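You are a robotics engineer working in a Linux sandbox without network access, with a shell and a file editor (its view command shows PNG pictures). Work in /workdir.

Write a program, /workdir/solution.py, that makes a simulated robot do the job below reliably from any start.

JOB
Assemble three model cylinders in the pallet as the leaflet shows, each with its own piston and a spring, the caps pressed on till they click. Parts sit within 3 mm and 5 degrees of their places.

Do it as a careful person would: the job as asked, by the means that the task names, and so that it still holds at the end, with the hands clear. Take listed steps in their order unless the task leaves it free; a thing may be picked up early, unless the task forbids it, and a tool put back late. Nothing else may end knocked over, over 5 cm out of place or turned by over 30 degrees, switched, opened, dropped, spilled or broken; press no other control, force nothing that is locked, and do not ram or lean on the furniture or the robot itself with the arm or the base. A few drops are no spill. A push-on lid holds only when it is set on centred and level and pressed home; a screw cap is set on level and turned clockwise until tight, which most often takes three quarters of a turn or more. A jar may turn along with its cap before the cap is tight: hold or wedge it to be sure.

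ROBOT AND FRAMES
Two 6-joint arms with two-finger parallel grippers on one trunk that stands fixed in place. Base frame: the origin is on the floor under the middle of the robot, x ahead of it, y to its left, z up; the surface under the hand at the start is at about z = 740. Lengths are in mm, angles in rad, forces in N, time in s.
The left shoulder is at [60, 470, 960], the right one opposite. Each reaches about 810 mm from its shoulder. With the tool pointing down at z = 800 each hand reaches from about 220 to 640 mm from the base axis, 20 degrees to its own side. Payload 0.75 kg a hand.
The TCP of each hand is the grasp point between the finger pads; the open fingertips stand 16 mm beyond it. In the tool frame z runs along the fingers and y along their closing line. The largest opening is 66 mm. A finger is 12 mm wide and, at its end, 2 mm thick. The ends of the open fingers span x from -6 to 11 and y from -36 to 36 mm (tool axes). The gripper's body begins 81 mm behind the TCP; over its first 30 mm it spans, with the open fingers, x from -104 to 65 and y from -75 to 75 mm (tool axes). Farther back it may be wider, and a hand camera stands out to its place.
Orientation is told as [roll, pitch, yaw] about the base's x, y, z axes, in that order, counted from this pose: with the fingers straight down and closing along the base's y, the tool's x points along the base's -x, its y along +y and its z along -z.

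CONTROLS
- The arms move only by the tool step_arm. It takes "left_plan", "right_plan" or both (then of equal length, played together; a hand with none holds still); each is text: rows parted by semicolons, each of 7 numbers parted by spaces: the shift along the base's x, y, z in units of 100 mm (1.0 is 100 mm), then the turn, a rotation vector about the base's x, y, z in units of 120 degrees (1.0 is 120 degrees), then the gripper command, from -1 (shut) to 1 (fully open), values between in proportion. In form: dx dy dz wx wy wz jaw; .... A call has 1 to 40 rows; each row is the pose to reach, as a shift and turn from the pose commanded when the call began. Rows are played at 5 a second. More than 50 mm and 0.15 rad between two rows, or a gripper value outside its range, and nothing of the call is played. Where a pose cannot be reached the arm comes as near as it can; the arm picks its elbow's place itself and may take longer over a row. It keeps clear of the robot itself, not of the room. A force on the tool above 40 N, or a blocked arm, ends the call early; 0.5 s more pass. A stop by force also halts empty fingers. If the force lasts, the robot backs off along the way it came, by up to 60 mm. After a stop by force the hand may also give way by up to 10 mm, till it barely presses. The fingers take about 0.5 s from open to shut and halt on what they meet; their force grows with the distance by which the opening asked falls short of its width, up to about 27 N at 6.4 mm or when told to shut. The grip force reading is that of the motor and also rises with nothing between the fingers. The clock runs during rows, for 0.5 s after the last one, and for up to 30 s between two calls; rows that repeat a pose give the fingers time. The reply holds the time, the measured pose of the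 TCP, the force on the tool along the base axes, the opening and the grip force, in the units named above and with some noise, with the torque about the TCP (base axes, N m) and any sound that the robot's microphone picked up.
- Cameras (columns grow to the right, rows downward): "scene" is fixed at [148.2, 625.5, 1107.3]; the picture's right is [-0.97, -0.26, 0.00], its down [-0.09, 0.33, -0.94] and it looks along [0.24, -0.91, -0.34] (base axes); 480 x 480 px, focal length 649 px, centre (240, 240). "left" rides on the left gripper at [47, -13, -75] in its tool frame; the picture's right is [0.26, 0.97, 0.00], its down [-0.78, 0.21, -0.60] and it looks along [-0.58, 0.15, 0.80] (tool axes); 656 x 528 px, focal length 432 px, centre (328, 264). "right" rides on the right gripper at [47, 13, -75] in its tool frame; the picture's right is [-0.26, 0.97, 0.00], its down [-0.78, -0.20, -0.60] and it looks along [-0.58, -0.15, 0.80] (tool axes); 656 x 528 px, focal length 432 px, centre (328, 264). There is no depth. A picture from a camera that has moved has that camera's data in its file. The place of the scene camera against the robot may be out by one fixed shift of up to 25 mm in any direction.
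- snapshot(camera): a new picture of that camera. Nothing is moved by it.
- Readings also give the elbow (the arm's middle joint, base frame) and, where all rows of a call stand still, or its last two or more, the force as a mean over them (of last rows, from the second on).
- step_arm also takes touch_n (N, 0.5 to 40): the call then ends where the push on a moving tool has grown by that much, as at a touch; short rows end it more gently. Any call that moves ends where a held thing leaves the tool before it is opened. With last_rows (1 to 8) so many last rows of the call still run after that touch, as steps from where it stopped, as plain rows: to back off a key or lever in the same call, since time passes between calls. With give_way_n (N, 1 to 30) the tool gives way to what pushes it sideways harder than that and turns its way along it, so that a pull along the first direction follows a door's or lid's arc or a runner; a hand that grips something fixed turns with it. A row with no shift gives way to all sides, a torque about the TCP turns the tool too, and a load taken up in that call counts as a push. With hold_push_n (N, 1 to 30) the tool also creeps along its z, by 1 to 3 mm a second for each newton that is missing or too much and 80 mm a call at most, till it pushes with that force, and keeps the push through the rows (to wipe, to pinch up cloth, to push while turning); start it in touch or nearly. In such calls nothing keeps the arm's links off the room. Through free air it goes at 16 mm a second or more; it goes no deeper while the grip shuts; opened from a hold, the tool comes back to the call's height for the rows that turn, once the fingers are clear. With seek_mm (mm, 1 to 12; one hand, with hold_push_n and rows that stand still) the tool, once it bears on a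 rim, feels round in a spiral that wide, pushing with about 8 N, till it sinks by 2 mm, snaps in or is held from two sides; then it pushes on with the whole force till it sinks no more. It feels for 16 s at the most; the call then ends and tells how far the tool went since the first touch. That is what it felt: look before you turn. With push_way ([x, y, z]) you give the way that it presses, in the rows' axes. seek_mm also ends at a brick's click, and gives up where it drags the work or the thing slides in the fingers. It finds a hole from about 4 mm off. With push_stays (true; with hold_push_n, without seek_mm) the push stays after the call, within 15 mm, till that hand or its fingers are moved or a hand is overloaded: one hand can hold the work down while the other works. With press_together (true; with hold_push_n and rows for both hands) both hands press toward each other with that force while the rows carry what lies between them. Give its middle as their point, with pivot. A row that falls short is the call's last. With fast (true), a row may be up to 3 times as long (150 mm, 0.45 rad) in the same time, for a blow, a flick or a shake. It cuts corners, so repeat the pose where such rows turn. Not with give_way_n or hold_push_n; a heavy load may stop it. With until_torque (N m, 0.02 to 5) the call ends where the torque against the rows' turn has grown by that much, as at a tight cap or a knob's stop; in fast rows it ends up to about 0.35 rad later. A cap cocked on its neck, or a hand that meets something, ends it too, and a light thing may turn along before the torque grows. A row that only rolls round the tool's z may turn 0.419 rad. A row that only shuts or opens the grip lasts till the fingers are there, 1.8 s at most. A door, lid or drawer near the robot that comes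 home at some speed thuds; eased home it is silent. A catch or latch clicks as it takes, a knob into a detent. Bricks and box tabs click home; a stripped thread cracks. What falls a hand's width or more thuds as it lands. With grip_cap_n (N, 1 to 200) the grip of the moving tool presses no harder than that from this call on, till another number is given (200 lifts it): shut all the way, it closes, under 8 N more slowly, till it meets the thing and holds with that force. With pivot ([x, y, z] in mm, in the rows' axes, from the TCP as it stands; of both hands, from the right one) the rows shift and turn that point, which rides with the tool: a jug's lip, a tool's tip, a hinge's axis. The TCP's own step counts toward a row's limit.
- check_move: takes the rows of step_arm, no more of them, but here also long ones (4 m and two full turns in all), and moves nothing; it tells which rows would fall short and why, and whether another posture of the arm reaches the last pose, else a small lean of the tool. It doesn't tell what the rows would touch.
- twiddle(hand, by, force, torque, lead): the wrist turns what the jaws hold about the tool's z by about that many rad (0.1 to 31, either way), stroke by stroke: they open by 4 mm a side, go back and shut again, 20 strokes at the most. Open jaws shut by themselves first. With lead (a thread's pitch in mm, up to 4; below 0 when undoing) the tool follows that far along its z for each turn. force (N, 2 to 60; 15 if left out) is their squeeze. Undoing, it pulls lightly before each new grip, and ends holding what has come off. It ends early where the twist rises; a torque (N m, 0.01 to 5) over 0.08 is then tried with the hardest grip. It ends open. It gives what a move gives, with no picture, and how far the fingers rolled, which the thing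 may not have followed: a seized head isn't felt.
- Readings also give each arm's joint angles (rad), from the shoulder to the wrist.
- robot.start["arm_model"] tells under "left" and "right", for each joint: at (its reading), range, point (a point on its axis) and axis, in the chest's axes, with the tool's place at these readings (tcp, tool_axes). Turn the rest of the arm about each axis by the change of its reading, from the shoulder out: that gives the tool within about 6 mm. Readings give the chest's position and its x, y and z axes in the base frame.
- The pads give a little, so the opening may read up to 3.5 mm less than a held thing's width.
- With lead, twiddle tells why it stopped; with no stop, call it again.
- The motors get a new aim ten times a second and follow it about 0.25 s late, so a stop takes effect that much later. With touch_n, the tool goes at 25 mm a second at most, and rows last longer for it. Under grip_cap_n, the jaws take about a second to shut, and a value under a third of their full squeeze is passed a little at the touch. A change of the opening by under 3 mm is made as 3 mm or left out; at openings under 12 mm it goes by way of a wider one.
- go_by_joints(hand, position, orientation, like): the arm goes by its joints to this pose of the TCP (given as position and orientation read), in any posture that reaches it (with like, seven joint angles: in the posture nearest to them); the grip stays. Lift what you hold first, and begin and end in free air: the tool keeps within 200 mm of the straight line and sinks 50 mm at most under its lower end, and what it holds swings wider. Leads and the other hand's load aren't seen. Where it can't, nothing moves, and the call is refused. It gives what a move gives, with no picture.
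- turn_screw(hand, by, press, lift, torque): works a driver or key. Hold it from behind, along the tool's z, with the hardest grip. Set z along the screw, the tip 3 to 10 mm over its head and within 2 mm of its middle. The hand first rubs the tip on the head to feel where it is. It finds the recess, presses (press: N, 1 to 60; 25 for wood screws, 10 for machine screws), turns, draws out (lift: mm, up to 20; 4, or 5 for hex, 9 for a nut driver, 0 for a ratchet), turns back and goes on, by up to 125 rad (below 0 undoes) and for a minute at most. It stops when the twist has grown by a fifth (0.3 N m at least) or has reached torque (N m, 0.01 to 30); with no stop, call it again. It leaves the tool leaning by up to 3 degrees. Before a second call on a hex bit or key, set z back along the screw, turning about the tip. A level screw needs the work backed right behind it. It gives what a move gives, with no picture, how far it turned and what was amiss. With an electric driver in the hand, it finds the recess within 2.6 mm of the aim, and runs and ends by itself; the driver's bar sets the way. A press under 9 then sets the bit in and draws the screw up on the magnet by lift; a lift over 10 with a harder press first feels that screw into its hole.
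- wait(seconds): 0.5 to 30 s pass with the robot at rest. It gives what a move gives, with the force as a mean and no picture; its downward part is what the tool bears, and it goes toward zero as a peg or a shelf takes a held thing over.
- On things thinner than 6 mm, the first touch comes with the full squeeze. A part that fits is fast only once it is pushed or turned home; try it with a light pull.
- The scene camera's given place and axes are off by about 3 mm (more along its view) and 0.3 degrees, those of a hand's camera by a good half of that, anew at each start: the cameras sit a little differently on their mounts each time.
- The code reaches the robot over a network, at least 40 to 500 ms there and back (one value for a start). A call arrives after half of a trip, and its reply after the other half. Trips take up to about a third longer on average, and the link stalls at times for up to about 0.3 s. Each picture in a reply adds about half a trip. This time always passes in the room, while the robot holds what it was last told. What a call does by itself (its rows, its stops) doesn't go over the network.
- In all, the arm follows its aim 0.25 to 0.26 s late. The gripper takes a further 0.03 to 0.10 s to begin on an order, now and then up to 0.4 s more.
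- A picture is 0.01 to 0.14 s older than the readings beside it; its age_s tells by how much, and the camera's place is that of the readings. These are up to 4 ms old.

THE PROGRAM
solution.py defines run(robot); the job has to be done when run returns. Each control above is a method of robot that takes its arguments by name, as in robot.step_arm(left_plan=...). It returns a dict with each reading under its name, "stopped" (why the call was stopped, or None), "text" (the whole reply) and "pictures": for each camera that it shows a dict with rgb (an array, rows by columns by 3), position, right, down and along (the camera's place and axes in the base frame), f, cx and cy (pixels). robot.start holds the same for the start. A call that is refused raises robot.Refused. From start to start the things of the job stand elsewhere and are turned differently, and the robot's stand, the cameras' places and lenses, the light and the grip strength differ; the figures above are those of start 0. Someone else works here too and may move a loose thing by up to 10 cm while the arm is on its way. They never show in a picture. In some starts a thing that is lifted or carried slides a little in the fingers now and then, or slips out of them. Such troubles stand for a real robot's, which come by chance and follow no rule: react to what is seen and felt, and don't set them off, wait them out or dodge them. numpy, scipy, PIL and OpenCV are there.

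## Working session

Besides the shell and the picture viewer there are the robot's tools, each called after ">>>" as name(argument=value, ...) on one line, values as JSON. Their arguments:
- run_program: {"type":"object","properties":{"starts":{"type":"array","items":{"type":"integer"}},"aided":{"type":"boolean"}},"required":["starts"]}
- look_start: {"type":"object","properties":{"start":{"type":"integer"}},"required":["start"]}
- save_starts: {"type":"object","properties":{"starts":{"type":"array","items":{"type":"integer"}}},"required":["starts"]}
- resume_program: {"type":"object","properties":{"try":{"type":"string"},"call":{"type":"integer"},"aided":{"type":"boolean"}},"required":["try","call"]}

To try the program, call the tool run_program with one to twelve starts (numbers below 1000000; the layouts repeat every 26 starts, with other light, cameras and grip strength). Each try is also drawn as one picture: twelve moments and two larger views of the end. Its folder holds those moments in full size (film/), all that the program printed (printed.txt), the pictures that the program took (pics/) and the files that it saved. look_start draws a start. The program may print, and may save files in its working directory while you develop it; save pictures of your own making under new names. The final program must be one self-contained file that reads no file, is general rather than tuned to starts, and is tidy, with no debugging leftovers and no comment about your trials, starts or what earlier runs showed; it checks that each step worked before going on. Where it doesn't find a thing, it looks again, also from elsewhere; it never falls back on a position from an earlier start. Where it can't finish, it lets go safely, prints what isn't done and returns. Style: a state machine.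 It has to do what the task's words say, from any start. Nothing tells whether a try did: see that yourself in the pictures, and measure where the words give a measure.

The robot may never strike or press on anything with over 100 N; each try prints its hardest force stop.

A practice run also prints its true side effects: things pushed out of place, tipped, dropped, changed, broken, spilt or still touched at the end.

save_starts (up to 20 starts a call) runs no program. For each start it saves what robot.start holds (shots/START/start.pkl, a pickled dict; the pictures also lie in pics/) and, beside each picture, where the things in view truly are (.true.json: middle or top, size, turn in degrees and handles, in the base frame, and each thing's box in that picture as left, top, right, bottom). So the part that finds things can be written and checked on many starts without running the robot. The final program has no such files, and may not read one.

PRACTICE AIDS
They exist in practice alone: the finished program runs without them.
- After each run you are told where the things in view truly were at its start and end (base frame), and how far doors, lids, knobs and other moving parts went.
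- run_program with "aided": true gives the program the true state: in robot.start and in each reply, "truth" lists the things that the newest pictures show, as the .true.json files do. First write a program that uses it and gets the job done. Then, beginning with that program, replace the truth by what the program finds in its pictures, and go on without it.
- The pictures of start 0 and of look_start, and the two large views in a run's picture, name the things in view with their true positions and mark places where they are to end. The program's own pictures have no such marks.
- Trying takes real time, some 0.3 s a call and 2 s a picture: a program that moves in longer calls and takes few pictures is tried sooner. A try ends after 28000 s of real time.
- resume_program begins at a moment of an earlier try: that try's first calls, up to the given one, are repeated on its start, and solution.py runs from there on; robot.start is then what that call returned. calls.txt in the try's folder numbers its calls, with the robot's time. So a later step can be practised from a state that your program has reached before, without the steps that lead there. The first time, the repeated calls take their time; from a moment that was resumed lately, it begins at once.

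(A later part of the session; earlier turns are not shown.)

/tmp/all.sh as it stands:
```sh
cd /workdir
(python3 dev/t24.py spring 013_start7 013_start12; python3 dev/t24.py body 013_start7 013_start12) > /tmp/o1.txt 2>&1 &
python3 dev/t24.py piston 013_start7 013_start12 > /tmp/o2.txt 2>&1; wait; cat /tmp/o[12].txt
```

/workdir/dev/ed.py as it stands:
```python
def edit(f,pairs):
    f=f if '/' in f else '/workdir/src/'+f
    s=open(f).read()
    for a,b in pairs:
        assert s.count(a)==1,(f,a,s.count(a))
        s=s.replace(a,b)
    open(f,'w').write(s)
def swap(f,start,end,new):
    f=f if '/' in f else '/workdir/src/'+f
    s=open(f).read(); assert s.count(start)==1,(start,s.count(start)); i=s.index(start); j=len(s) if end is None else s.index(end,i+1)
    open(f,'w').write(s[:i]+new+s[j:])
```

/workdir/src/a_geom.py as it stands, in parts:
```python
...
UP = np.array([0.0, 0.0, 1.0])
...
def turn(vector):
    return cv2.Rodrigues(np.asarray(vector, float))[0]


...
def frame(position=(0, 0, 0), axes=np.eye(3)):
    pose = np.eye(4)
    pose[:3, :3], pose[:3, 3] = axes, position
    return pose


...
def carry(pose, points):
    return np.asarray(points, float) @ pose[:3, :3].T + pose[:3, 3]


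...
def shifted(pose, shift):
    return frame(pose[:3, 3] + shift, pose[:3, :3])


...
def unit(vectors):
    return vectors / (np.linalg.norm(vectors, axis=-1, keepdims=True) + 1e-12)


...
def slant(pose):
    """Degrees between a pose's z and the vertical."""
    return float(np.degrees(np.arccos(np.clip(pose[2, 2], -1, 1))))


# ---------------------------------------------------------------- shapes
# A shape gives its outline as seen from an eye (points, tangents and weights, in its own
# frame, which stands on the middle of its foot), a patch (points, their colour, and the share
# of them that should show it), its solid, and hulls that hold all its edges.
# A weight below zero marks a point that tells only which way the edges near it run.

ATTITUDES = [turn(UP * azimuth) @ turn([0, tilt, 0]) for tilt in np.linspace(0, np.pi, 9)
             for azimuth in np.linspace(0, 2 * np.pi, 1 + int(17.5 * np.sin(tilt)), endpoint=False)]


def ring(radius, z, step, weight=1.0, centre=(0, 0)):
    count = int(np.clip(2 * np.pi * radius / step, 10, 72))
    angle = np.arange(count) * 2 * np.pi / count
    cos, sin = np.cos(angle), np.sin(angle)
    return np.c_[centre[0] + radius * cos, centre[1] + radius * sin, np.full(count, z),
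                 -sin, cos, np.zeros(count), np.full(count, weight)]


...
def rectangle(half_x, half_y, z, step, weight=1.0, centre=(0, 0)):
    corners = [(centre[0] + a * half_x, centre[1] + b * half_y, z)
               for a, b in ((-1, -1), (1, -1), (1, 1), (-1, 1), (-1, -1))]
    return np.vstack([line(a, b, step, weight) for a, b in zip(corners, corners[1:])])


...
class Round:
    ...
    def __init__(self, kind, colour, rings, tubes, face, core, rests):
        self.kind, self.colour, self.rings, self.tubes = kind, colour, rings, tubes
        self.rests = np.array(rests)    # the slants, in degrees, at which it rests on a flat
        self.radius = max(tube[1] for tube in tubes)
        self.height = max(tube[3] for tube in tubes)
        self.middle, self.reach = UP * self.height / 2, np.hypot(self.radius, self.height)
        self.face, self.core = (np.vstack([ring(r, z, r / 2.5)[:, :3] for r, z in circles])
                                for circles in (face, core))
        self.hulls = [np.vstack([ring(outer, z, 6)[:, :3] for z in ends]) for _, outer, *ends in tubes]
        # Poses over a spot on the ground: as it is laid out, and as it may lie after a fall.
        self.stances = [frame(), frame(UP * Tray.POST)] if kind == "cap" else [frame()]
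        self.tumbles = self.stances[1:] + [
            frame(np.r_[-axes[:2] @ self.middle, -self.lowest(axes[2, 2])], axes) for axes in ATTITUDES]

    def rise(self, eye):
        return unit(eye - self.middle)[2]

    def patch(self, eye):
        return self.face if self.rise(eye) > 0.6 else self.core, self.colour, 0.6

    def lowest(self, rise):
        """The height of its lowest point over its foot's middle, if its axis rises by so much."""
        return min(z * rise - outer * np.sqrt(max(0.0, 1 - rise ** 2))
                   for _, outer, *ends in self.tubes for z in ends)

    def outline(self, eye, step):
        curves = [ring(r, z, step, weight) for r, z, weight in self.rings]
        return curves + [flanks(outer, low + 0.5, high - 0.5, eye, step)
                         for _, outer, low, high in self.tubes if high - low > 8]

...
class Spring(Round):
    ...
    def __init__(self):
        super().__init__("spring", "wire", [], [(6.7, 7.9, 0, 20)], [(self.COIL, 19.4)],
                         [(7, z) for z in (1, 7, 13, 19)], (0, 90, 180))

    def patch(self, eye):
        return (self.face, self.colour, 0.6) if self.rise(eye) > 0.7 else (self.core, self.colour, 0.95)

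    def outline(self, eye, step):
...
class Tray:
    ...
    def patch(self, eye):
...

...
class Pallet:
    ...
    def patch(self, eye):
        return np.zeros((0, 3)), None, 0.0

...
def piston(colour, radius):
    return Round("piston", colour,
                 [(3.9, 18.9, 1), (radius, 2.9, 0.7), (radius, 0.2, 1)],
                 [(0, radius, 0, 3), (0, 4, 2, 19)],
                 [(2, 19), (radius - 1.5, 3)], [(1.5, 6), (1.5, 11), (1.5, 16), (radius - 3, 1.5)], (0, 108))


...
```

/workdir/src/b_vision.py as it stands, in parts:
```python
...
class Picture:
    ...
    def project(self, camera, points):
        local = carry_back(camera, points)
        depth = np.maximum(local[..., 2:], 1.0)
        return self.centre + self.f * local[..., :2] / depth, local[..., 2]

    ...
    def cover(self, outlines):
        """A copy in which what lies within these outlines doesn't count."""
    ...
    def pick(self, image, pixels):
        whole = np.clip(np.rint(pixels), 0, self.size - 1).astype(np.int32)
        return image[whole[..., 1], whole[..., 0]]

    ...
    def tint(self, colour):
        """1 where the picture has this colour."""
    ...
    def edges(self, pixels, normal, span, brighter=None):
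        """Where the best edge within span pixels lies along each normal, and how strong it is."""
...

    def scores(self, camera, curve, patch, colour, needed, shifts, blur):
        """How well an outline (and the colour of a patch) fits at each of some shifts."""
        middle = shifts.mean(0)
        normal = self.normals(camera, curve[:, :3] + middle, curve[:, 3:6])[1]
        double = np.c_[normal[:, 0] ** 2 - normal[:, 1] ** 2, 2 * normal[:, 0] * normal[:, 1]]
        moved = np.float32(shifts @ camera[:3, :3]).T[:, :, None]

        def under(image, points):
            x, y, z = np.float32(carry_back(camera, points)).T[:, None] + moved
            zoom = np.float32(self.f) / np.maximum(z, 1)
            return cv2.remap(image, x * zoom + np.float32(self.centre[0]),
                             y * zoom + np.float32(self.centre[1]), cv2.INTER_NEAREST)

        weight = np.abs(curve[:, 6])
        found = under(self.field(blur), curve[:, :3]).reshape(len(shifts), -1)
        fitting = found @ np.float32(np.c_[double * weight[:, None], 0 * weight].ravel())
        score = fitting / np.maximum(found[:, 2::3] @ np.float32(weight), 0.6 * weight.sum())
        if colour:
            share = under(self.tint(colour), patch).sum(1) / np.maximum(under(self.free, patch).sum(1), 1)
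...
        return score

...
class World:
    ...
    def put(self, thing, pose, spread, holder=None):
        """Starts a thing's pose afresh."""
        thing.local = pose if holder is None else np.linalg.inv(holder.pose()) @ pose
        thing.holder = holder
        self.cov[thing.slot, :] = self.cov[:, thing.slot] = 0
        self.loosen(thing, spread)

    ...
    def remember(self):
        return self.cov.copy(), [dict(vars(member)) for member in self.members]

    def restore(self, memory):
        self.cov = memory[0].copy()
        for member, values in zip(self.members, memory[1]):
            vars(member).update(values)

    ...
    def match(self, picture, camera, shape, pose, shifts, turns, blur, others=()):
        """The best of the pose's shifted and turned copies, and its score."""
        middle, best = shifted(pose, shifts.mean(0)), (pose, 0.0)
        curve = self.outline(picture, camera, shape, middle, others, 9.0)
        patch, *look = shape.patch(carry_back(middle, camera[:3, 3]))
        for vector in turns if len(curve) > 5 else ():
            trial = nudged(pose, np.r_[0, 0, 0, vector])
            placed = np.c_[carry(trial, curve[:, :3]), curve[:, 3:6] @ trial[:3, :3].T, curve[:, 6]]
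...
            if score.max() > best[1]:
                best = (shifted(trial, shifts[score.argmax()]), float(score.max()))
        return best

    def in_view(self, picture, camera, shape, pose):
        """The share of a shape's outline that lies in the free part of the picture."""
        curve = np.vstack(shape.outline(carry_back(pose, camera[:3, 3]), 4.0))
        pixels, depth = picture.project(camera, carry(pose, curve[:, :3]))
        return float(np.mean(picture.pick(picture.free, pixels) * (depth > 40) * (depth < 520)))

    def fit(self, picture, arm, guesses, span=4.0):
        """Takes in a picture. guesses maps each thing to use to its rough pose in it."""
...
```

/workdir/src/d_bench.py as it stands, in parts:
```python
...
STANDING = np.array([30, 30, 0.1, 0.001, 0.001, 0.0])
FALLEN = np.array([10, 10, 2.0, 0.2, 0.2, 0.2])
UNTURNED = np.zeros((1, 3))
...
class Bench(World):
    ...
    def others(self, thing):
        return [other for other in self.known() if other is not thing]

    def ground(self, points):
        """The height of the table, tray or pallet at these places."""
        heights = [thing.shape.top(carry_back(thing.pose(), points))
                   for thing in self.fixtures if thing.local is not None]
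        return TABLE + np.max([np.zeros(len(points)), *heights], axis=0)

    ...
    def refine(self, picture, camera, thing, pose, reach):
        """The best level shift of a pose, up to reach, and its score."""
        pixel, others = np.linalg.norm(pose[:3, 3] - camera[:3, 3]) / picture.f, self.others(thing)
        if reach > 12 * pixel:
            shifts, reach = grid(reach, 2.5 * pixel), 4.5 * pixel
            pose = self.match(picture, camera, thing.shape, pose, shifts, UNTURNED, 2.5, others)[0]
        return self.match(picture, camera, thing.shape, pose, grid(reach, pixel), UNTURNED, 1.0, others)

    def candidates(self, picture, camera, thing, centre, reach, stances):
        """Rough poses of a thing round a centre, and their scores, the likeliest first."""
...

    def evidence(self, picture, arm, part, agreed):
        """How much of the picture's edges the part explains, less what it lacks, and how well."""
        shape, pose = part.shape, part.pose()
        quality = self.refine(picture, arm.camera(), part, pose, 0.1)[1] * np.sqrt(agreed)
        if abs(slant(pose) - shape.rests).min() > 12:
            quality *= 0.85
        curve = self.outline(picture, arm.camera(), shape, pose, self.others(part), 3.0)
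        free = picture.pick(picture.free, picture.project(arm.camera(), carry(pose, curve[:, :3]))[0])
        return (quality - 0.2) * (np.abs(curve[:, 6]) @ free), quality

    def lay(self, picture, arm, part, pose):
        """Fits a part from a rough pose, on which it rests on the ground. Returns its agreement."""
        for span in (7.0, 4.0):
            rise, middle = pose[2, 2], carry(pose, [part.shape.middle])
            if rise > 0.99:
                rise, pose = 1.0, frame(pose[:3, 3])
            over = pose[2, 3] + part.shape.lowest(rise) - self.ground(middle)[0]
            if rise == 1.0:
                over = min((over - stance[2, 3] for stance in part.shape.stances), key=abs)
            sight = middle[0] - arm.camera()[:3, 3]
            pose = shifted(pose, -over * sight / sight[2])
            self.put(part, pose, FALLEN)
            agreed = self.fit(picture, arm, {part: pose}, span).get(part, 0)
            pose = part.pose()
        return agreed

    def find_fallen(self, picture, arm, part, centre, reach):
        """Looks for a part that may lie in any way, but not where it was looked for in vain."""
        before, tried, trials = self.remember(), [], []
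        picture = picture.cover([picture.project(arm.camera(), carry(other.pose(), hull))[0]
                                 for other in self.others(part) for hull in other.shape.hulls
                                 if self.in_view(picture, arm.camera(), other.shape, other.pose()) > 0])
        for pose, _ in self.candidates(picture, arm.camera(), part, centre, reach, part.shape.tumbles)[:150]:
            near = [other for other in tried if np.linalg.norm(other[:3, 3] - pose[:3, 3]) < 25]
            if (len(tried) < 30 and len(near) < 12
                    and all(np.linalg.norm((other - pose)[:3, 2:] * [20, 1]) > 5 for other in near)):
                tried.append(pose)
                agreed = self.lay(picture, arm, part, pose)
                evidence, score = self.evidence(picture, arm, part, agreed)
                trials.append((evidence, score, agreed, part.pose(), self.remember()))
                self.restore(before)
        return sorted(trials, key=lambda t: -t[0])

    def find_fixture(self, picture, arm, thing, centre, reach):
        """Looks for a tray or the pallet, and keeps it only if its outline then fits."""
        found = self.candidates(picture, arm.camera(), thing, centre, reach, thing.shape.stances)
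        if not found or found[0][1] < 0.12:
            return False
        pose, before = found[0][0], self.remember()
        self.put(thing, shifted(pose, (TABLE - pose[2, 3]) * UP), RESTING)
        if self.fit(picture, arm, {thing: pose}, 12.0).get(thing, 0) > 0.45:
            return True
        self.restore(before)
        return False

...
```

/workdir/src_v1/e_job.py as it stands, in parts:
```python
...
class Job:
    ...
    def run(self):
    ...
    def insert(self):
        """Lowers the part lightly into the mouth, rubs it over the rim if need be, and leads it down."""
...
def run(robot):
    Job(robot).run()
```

```bash
cd /workdir && python3 - <<'E'
import sys; sys.path.insert(0,'dev')
from ed import *
swap('a_geom.py','# A shape gives its outline','def ring(','''# A shape gives its outline as seen from an eye (points, tangents and weights, in its own
# frame, which stands on the middle of its foot), a patch, its solid, and hulls that hold all
# its edges. A weight below zero marks a point that tells only which way the edges near it run.

# Points of one colour, the share of them that should show it, and a gain for a faint outline.
Patch = namedtuple("Patch", "points colour needed gain", defaults=(0.6, 1.0))


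''')
swap('a_geom.py','        self.tumbles = ','    def lowest(','''        self.tumbles = self.stances[1:]
        for tilt in np.radians([*rests, *(tilt for tilt in np.arange(22, 170, 22.5)
                                          if abs(tilt - self.rests).min() > 10)]):
            for azimuth in np.linspace(0, 2 * np.pi, 1 + int(19.5 * np.sin(tilt)), endpoint=False):
                axes = turn(UP * azimuth) @ turn([0, tilt, 0])
                self.tumbles.append(frame(np.r_[-axes[:2] @ self.middle, -self.lowest(axes[2, 2])], axes))

    def rise(self, eye):
        return unit(eye - self.middle)[2]

    def patch(self, eye):
        return Patch(self.face if self.rise(eye) > 0.5 else self.core, self.colour)

''')
edit('a_geom.py',[
('''(0, 90, 180))

    def patch(self, eye):
        return (self.face, self.colour, 0.6) if self.rise(eye) > 0.7 else (self.core, self.colour, 0.95)''',
'''(0, 90))
        self.tumbles = [pose for pose in self.tumbles if slant(pose) < 91]

    def patch(self, eye):
        if self.rise(eye) > 0.7:
            return Patch(self.face, self.colour)
        return Patch(self.core, self.colour, 0.95 if np.linalg.norm(eye) > 130 else 0.6, 1.5)'''),
('return rectangle(self.half[0] - 9, self.half[1] - 9, self.floor, 14)[:, :3], self.colour, 0.6','return Patch(rectangle(self.half[0] - 9, self.half[1] - 9, self.floor, 14)[:, :3], self.colour)'),
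('np.zeros((0, 3)), None, 0.0','Patch(np.zeros((0, 3)), None)'),
('(radius - 3, 1.5)], (0, 108))','(radius - 3, 1.5)],\n                 (0, 90 + np.degrees(np.arctan2(radius - 4, 16))))'),
])
edit('b_vision.py',[('patch, *look = shape.patch(','patch = shape.patch('),
('''            score = picture.scores(camera, placed, carry(trial, patch), *look, shifts, blur)''','''            score = picture.scores(camera, placed, patch._replace(points=carry(trial, patch.points)), shifts, blur)'''),
('curve, patch, colour, needed, shifts, blur):','curve, patch, shifts, blur):'),
('''        if colour:
            share = under(self.tint(colour), patch).sum(1) / np.maximum(under(self.free, patch).sum(1), 1)
            score = score * np.clip(1 - (needed - share) / (1.2 - needed), 0, 1)''',
'''        if patch.colour:
            share = (under(self.tint(patch.colour), patch.points).sum(1)
                     / np.maximum(under(self.free, patch.points).sum(1), 1))
            score = score * patch.gain * np.clip(1 - (patch.needed - share) / (1.2 - patch.needed), 0, 1)''')])
swap('d_bench.py','    def evidence(','    def find_fixture(','''    def lay(self, picture, arm, part, pose):
        """Fits a part that lies on the ground from a rough pose.

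        Returns how much of the picture's edges it then explains, and how well it fits.
        """
        shape, camera = part.shape, arm.camera()
        rests = abs(slant(pose) - shape.rests).min() < 0.1
        spread = STANDING if slant(pose) < 0.1 else LYING if rests else LEANING
        for span in (7.0, 4.0):
            middle = carry(pose, [shape.middle])
            over = pose[2, 3] + shape.lowest(pose[2, 2]) - self.ground(middle)[0]
            if spread is STANDING:
                over = min((over - stance[2, 3] for stance in shape.stances), key=abs)
            sight = middle[0] - camera[:3, 3]
            pose = shifted(pose, -over * sight / sight[2])
            self.put(part, pose, spread)
            agreed = self.fit(picture, arm, {part: pose}, span).get(part, 0)
            pose = part.pose()
        quality = self.refine(picture, camera, part, pose, 0.1)[1] * np.sqrt(agreed) * (1 if rests else 0.8)
        curve = self.outline(picture, camera, shape, pose, self.others(part), 3.0)
        free = picture.pick(picture.free, picture.project(camera, carry(pose, curve[:, :3]))[0])
        return (quality - 0.2) * (np.abs(curve[:, 6]) @ free), quality, agreed

    def find_fallen(self, picture, arm, part, centre, reach):
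        """Looks for a part that may lie in any way, but not where it was looked for in vain."""
        before, tried, trials = self.remember(), [], []
        picture = picture.cover([picture.project(arm.camera(), carry(other.pose(), hull))[0]
                                 for other in self.others(part) for hull in other.shape.hulls
                                 if self.in_view(picture, arm.camera(), other.shape, other.pose()) > 0])
        for pose, _ in self.candidates(picture, arm.camera(), part, centre, reach, part.shape.tumbles)[:200]:
            near = [other for other in tried if np.linalg.norm(other[:3, 3] - pose[:3, 3]) < 25]
            if (len(tried) < 36 and len(near) < 18
                    and all(np.linalg.norm((other - pose)[:3, 2:] * [20, 1]) > 5 for other in near)):
                tried.append(pose)
                trials.append((*self.lay(picture, arm, part, pose), part.pose(), self.remember()))
                self.restore(before)
        return sorted(trials, key=lambda t: -t[0])

''')
edit('d_bench.py',[('FALLEN = np.array([10, 10, 2.0, 0.2, 0.2, 0.2])','LYING = np.array([10, 10, 0.5, 0.02, 0.02, 0.2])\nLEANING = np.array([10, 10, 2.0, 0.2, 0.2, 0.2])')])
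E
python3 dev/t24.py cap 013_start7 012_start10 > /tmp/o4.txt 2>&1; bash /tmp/all.sh | cut -c1-150; head -11 /tmp/o4.txt
```

```text
start7 82 spring 90 d262 4.4s OK  e28.5 s0.45 a0.85 [ 5. -4. -0.] t91 | e16.1 s0.34 a0.78 [ 0. -4.  3.] t69
start7 84 spring 90 d146 4.7s OK  e62.0 s0.57 a0.77 [ 7. -5. -0.] t91 | e39.8 s0.49 a0.82 [ 6. -4.  3.] t16
start7 215 spring 90 d251 4.1s BAD e24.8 s0.48 a0.68 [ 5. -9. -0.] t91 | e24.8 s0.48 a0.59 [ 10. -14.   2.] t75
start7 217 spring 90 d234 3.1s BAD e33.7 s0.47 a0.68 [ 3. -4. -0.] t91 | e35.5 s0.52 a0.74 [ 3. -5.  1.] t77
start7 219 spring 90 d262 2.8s OK  e30.7 s0.47 a0.78 [-1.  5. -0.] t90 | e13.1 s0.53 a0.62 [60. 12. 14.] t62
start7 187 e body 90 d253 5.5s OK  e59.4 s0.56 a0.78 [-3.  3.  0.] t89 | e11.7 s0.30 a0.55 [-4.  2.  3.] t114
start7 189 e body 90 d131 11.1s OK  e61.0 s0.58 a0.81 [-3.  3.  1.] t90 | e57.4 s0.55 a0.81 [-3. 17.  4.] t72
start7 206 e body 90 d255 5.3s OK  e56.5 s0.64 a0.81 [-5.  3.  0.] t90 | e26.2 s0.36 a0.60 [-17.   3.   0.] t90
start7 208 e body 90 d234 6.4s OK  e74.0 s0.63 a0.80 [-1.  2.  0.] t89 | e37.9 s0.44 a0.76 [26. -4.  3.] t68
start7 210 e body 157 d255 7.0s OK  e17.8 s0.41 a0.80 [-2.  1.  0.] t161 | e1.4 s0.21 a0.60 [-3.  2.  3.] t113
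start7 212 e body 157 d247 6.2s BAD e18.9 s0.40 a0.88 [-2.  1.  0.] t158 | e21.6 s0.40 a0.78 [ 20. -51.  11.] t90
start12 184 e body 90 d252 5.9s OK  e67.2 s0.61 a0.80 [-2.  2. -0.] t90 | e11.0 s0.30 a0.55 [-2.  5.  1.] t146
start12 186 e body 90 d135 7.7s OK  e68.9 s0.64 a0.93 [-2.  2.  0.] t91 | e-0.0 s0.20 a0.38 [-0. -1.  4.] t134
start12 203 e body 90 d258 4.7s OK  e76.1 s0.77 a0.83 [-2.  3.  0.] t91 | e26.6 s0.36 a0.56 [-17.   2.  -0.] t91
start12 205 e body 90 d240 4.6s OK  e72.9 s0.62 a0.75 [-2.  3. -0.] t90 | e11.8 s0.30 a0.47 [-4.  2.  5.] t117
start7 140 piston 104 d142 6.5s OK  e15.2 s0.33 a0.80 [-4.  2.  0.] t105 | e-0.6 s0.19 a0.55 [33. 18.  6.] t59
start7 155 piston 110 d264 2.8s OK  e24.4 s0.54 a0.94 [-3.  2.  0.] t109 | e5.4 s0.29 a0.65 [-5.  0.  3.] t142
start7 157 piston 110 d144 3.0s OK  e63.9 s0.69 a0.88 [-3.  2.  0.] t110 | e18.0 s0.34 a0.65 [-5.  3.  4.] t75
start7 187 piston 110 d248 2.4s OK  e20.9 s0.46 a0.82 [-3.  3.  0.] t108 | e4.7 s0.26 a0.58 [-3.  3.  2.] t127
start7 206 piston 104 d259 3.3s BAD e3.0 s0.30 a0.86 [-8.  9.  0.] t104 | e6.2 s0.40 a0.73 [-12.   8.   0.] t104
start7 206 piston 110 d244 1.8s OK  e26.2 s0.55 a0.89 [-4.  2.  0.] t110 | e9.1 s0.32 a0.55 [-5.  3.  6.] t51
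start7 208 piston 110 d242 1.8s OK  e25.3 s0.52 a0.79 [-2.  1.  0.] t109 | e4.5 s0.26 a0.57 [-1.  2.  4.] t76
start12 153 piston 110 d269 2.5s OK  e13.0 s0.39 a0.89 [-2.  1.  0.] t110 | e8.3 s0.32 a0.76 [-3.  1.  1.] t125
start12 155 piston 110 d154 4.9s OK  e49.5 s0.57 a0.89 [-2.  1.  0.] t111 | e0.3 s0.20 a0.47 [-4. -1.  5.] t28
start12 169 piston 110 d241 3.6s OK  e30.4 s0.60 a0.97 [-3.  1.  0.] t110 | e15.3 s0.40 a0.78 [-3.  2.  3.] t90
start12 171 piston 110 d144 3.9s OK  e58.5 s0.67 a0.72 [-3.  2. -0.] t111 | e5.6 s0.24 a0.52 [ 6. -8.  1.] t137
start12 201 piston 110 d224 3.8s OK  e27.8 s0.54 a0.79 [-2.  0.  0.] t110 | e11.1 s0.34 a0.64 [-2.  0. -0.] t134
start12 203 piston 110 d256 2.9s OK  e22.0 s0.50 a0.87 [-3.  2.  0.] t110 | e7.5 s0.30 a0.68 [-5.  3.  6.] t61
start12 205 piston 110 d262 2.4s OK  e18.2 s0.47 a0.86 [-3.  2.  0.] t110 | e7.0 s0.33 a0.74 [-1.  0.  3.] t135
start12 207 piston 110 d276 3.6s OK  e22.9 s0.55 a0.88 [-3.  2.  0.] t110 | e12.6 s0.39 a0.78 [-5.  2.  2.] t98
start7 36 er cap 180 d250 4.8s OK  e81.3 s0.73 a0.79 [ 4. -2.  1.] t179 | e55.6 s0.71 a0.76 [ 3. -3.  1.] t0
start7 50 er cap 180 d251 4.9s OK  e76.3 s0.70 a0.69 [ 2. -2.  1.] t179 | e47.2 s0.64 a0.60 [ 1. -2.  1.] t0
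start7 66 er cap 180 d275 5.6s OK  e77.1 s0.76 a0.84 [ 1. -2.  1.] t179 | e48.4 s0.69 a0.74 [-1. -2.  1.] t0
start7 68 er cap 180 d173 7.6s OK  e91.2 s0.73 a0.77 [ 1. -1.  1.] t178 | e42.7 s0.58 a0.58 [-1.  0.  0.] t0
start7 82 er cap 180 d281 4.4s OK  e68.3 s0.70 a0.79 [ 1. -1.  1.] t179 | e43.2 s0.65 a0.69 [-1. -2.  1.] t0
start7 215 er cap 180 d260 4.0s OK  e67.5 s0.66 a0.72 [-1. -3.  1.] t179 | e43.1 s0.61 a0.61 [-2. -3.  1.] t0
start7 217 er cap 180 d252 4.7s OK  e73.8 s0.68 a0.75 [-1. -1.  1.] t180 | e56.1 s0.72 a0.75 [-2. -2.  0.] t0
start10 562 er cap 32 d248 5.1s OK  e57.1 s0.71 a0.87 [-3.  2. -0.] t23 | e39.5 s0.56 a0.52 [-6.  2.  3.] t0
start10 564 er cap 32 d166 7.5s OK  e62.2 s0.73 a0.92 [-5.  3.  2.] t31 | e31.6 s0.38 a0.61 [-6.  2.  5.] t150
start10 566 er cap 32 d254 6.0s OK  e59.1 s0.74 a0.94 [-5.  2. -0.] t25 | e35.2 s0.52 a0.47 [-8.  1.  3.] t0
start10 568 er cap 32 d167 8.1s OK  e62.3 s0.74 a0.93 [-5.  3.  2.] t30 | e28.2 s0.36 a0.54 [-7.  2.  6.] t144
```

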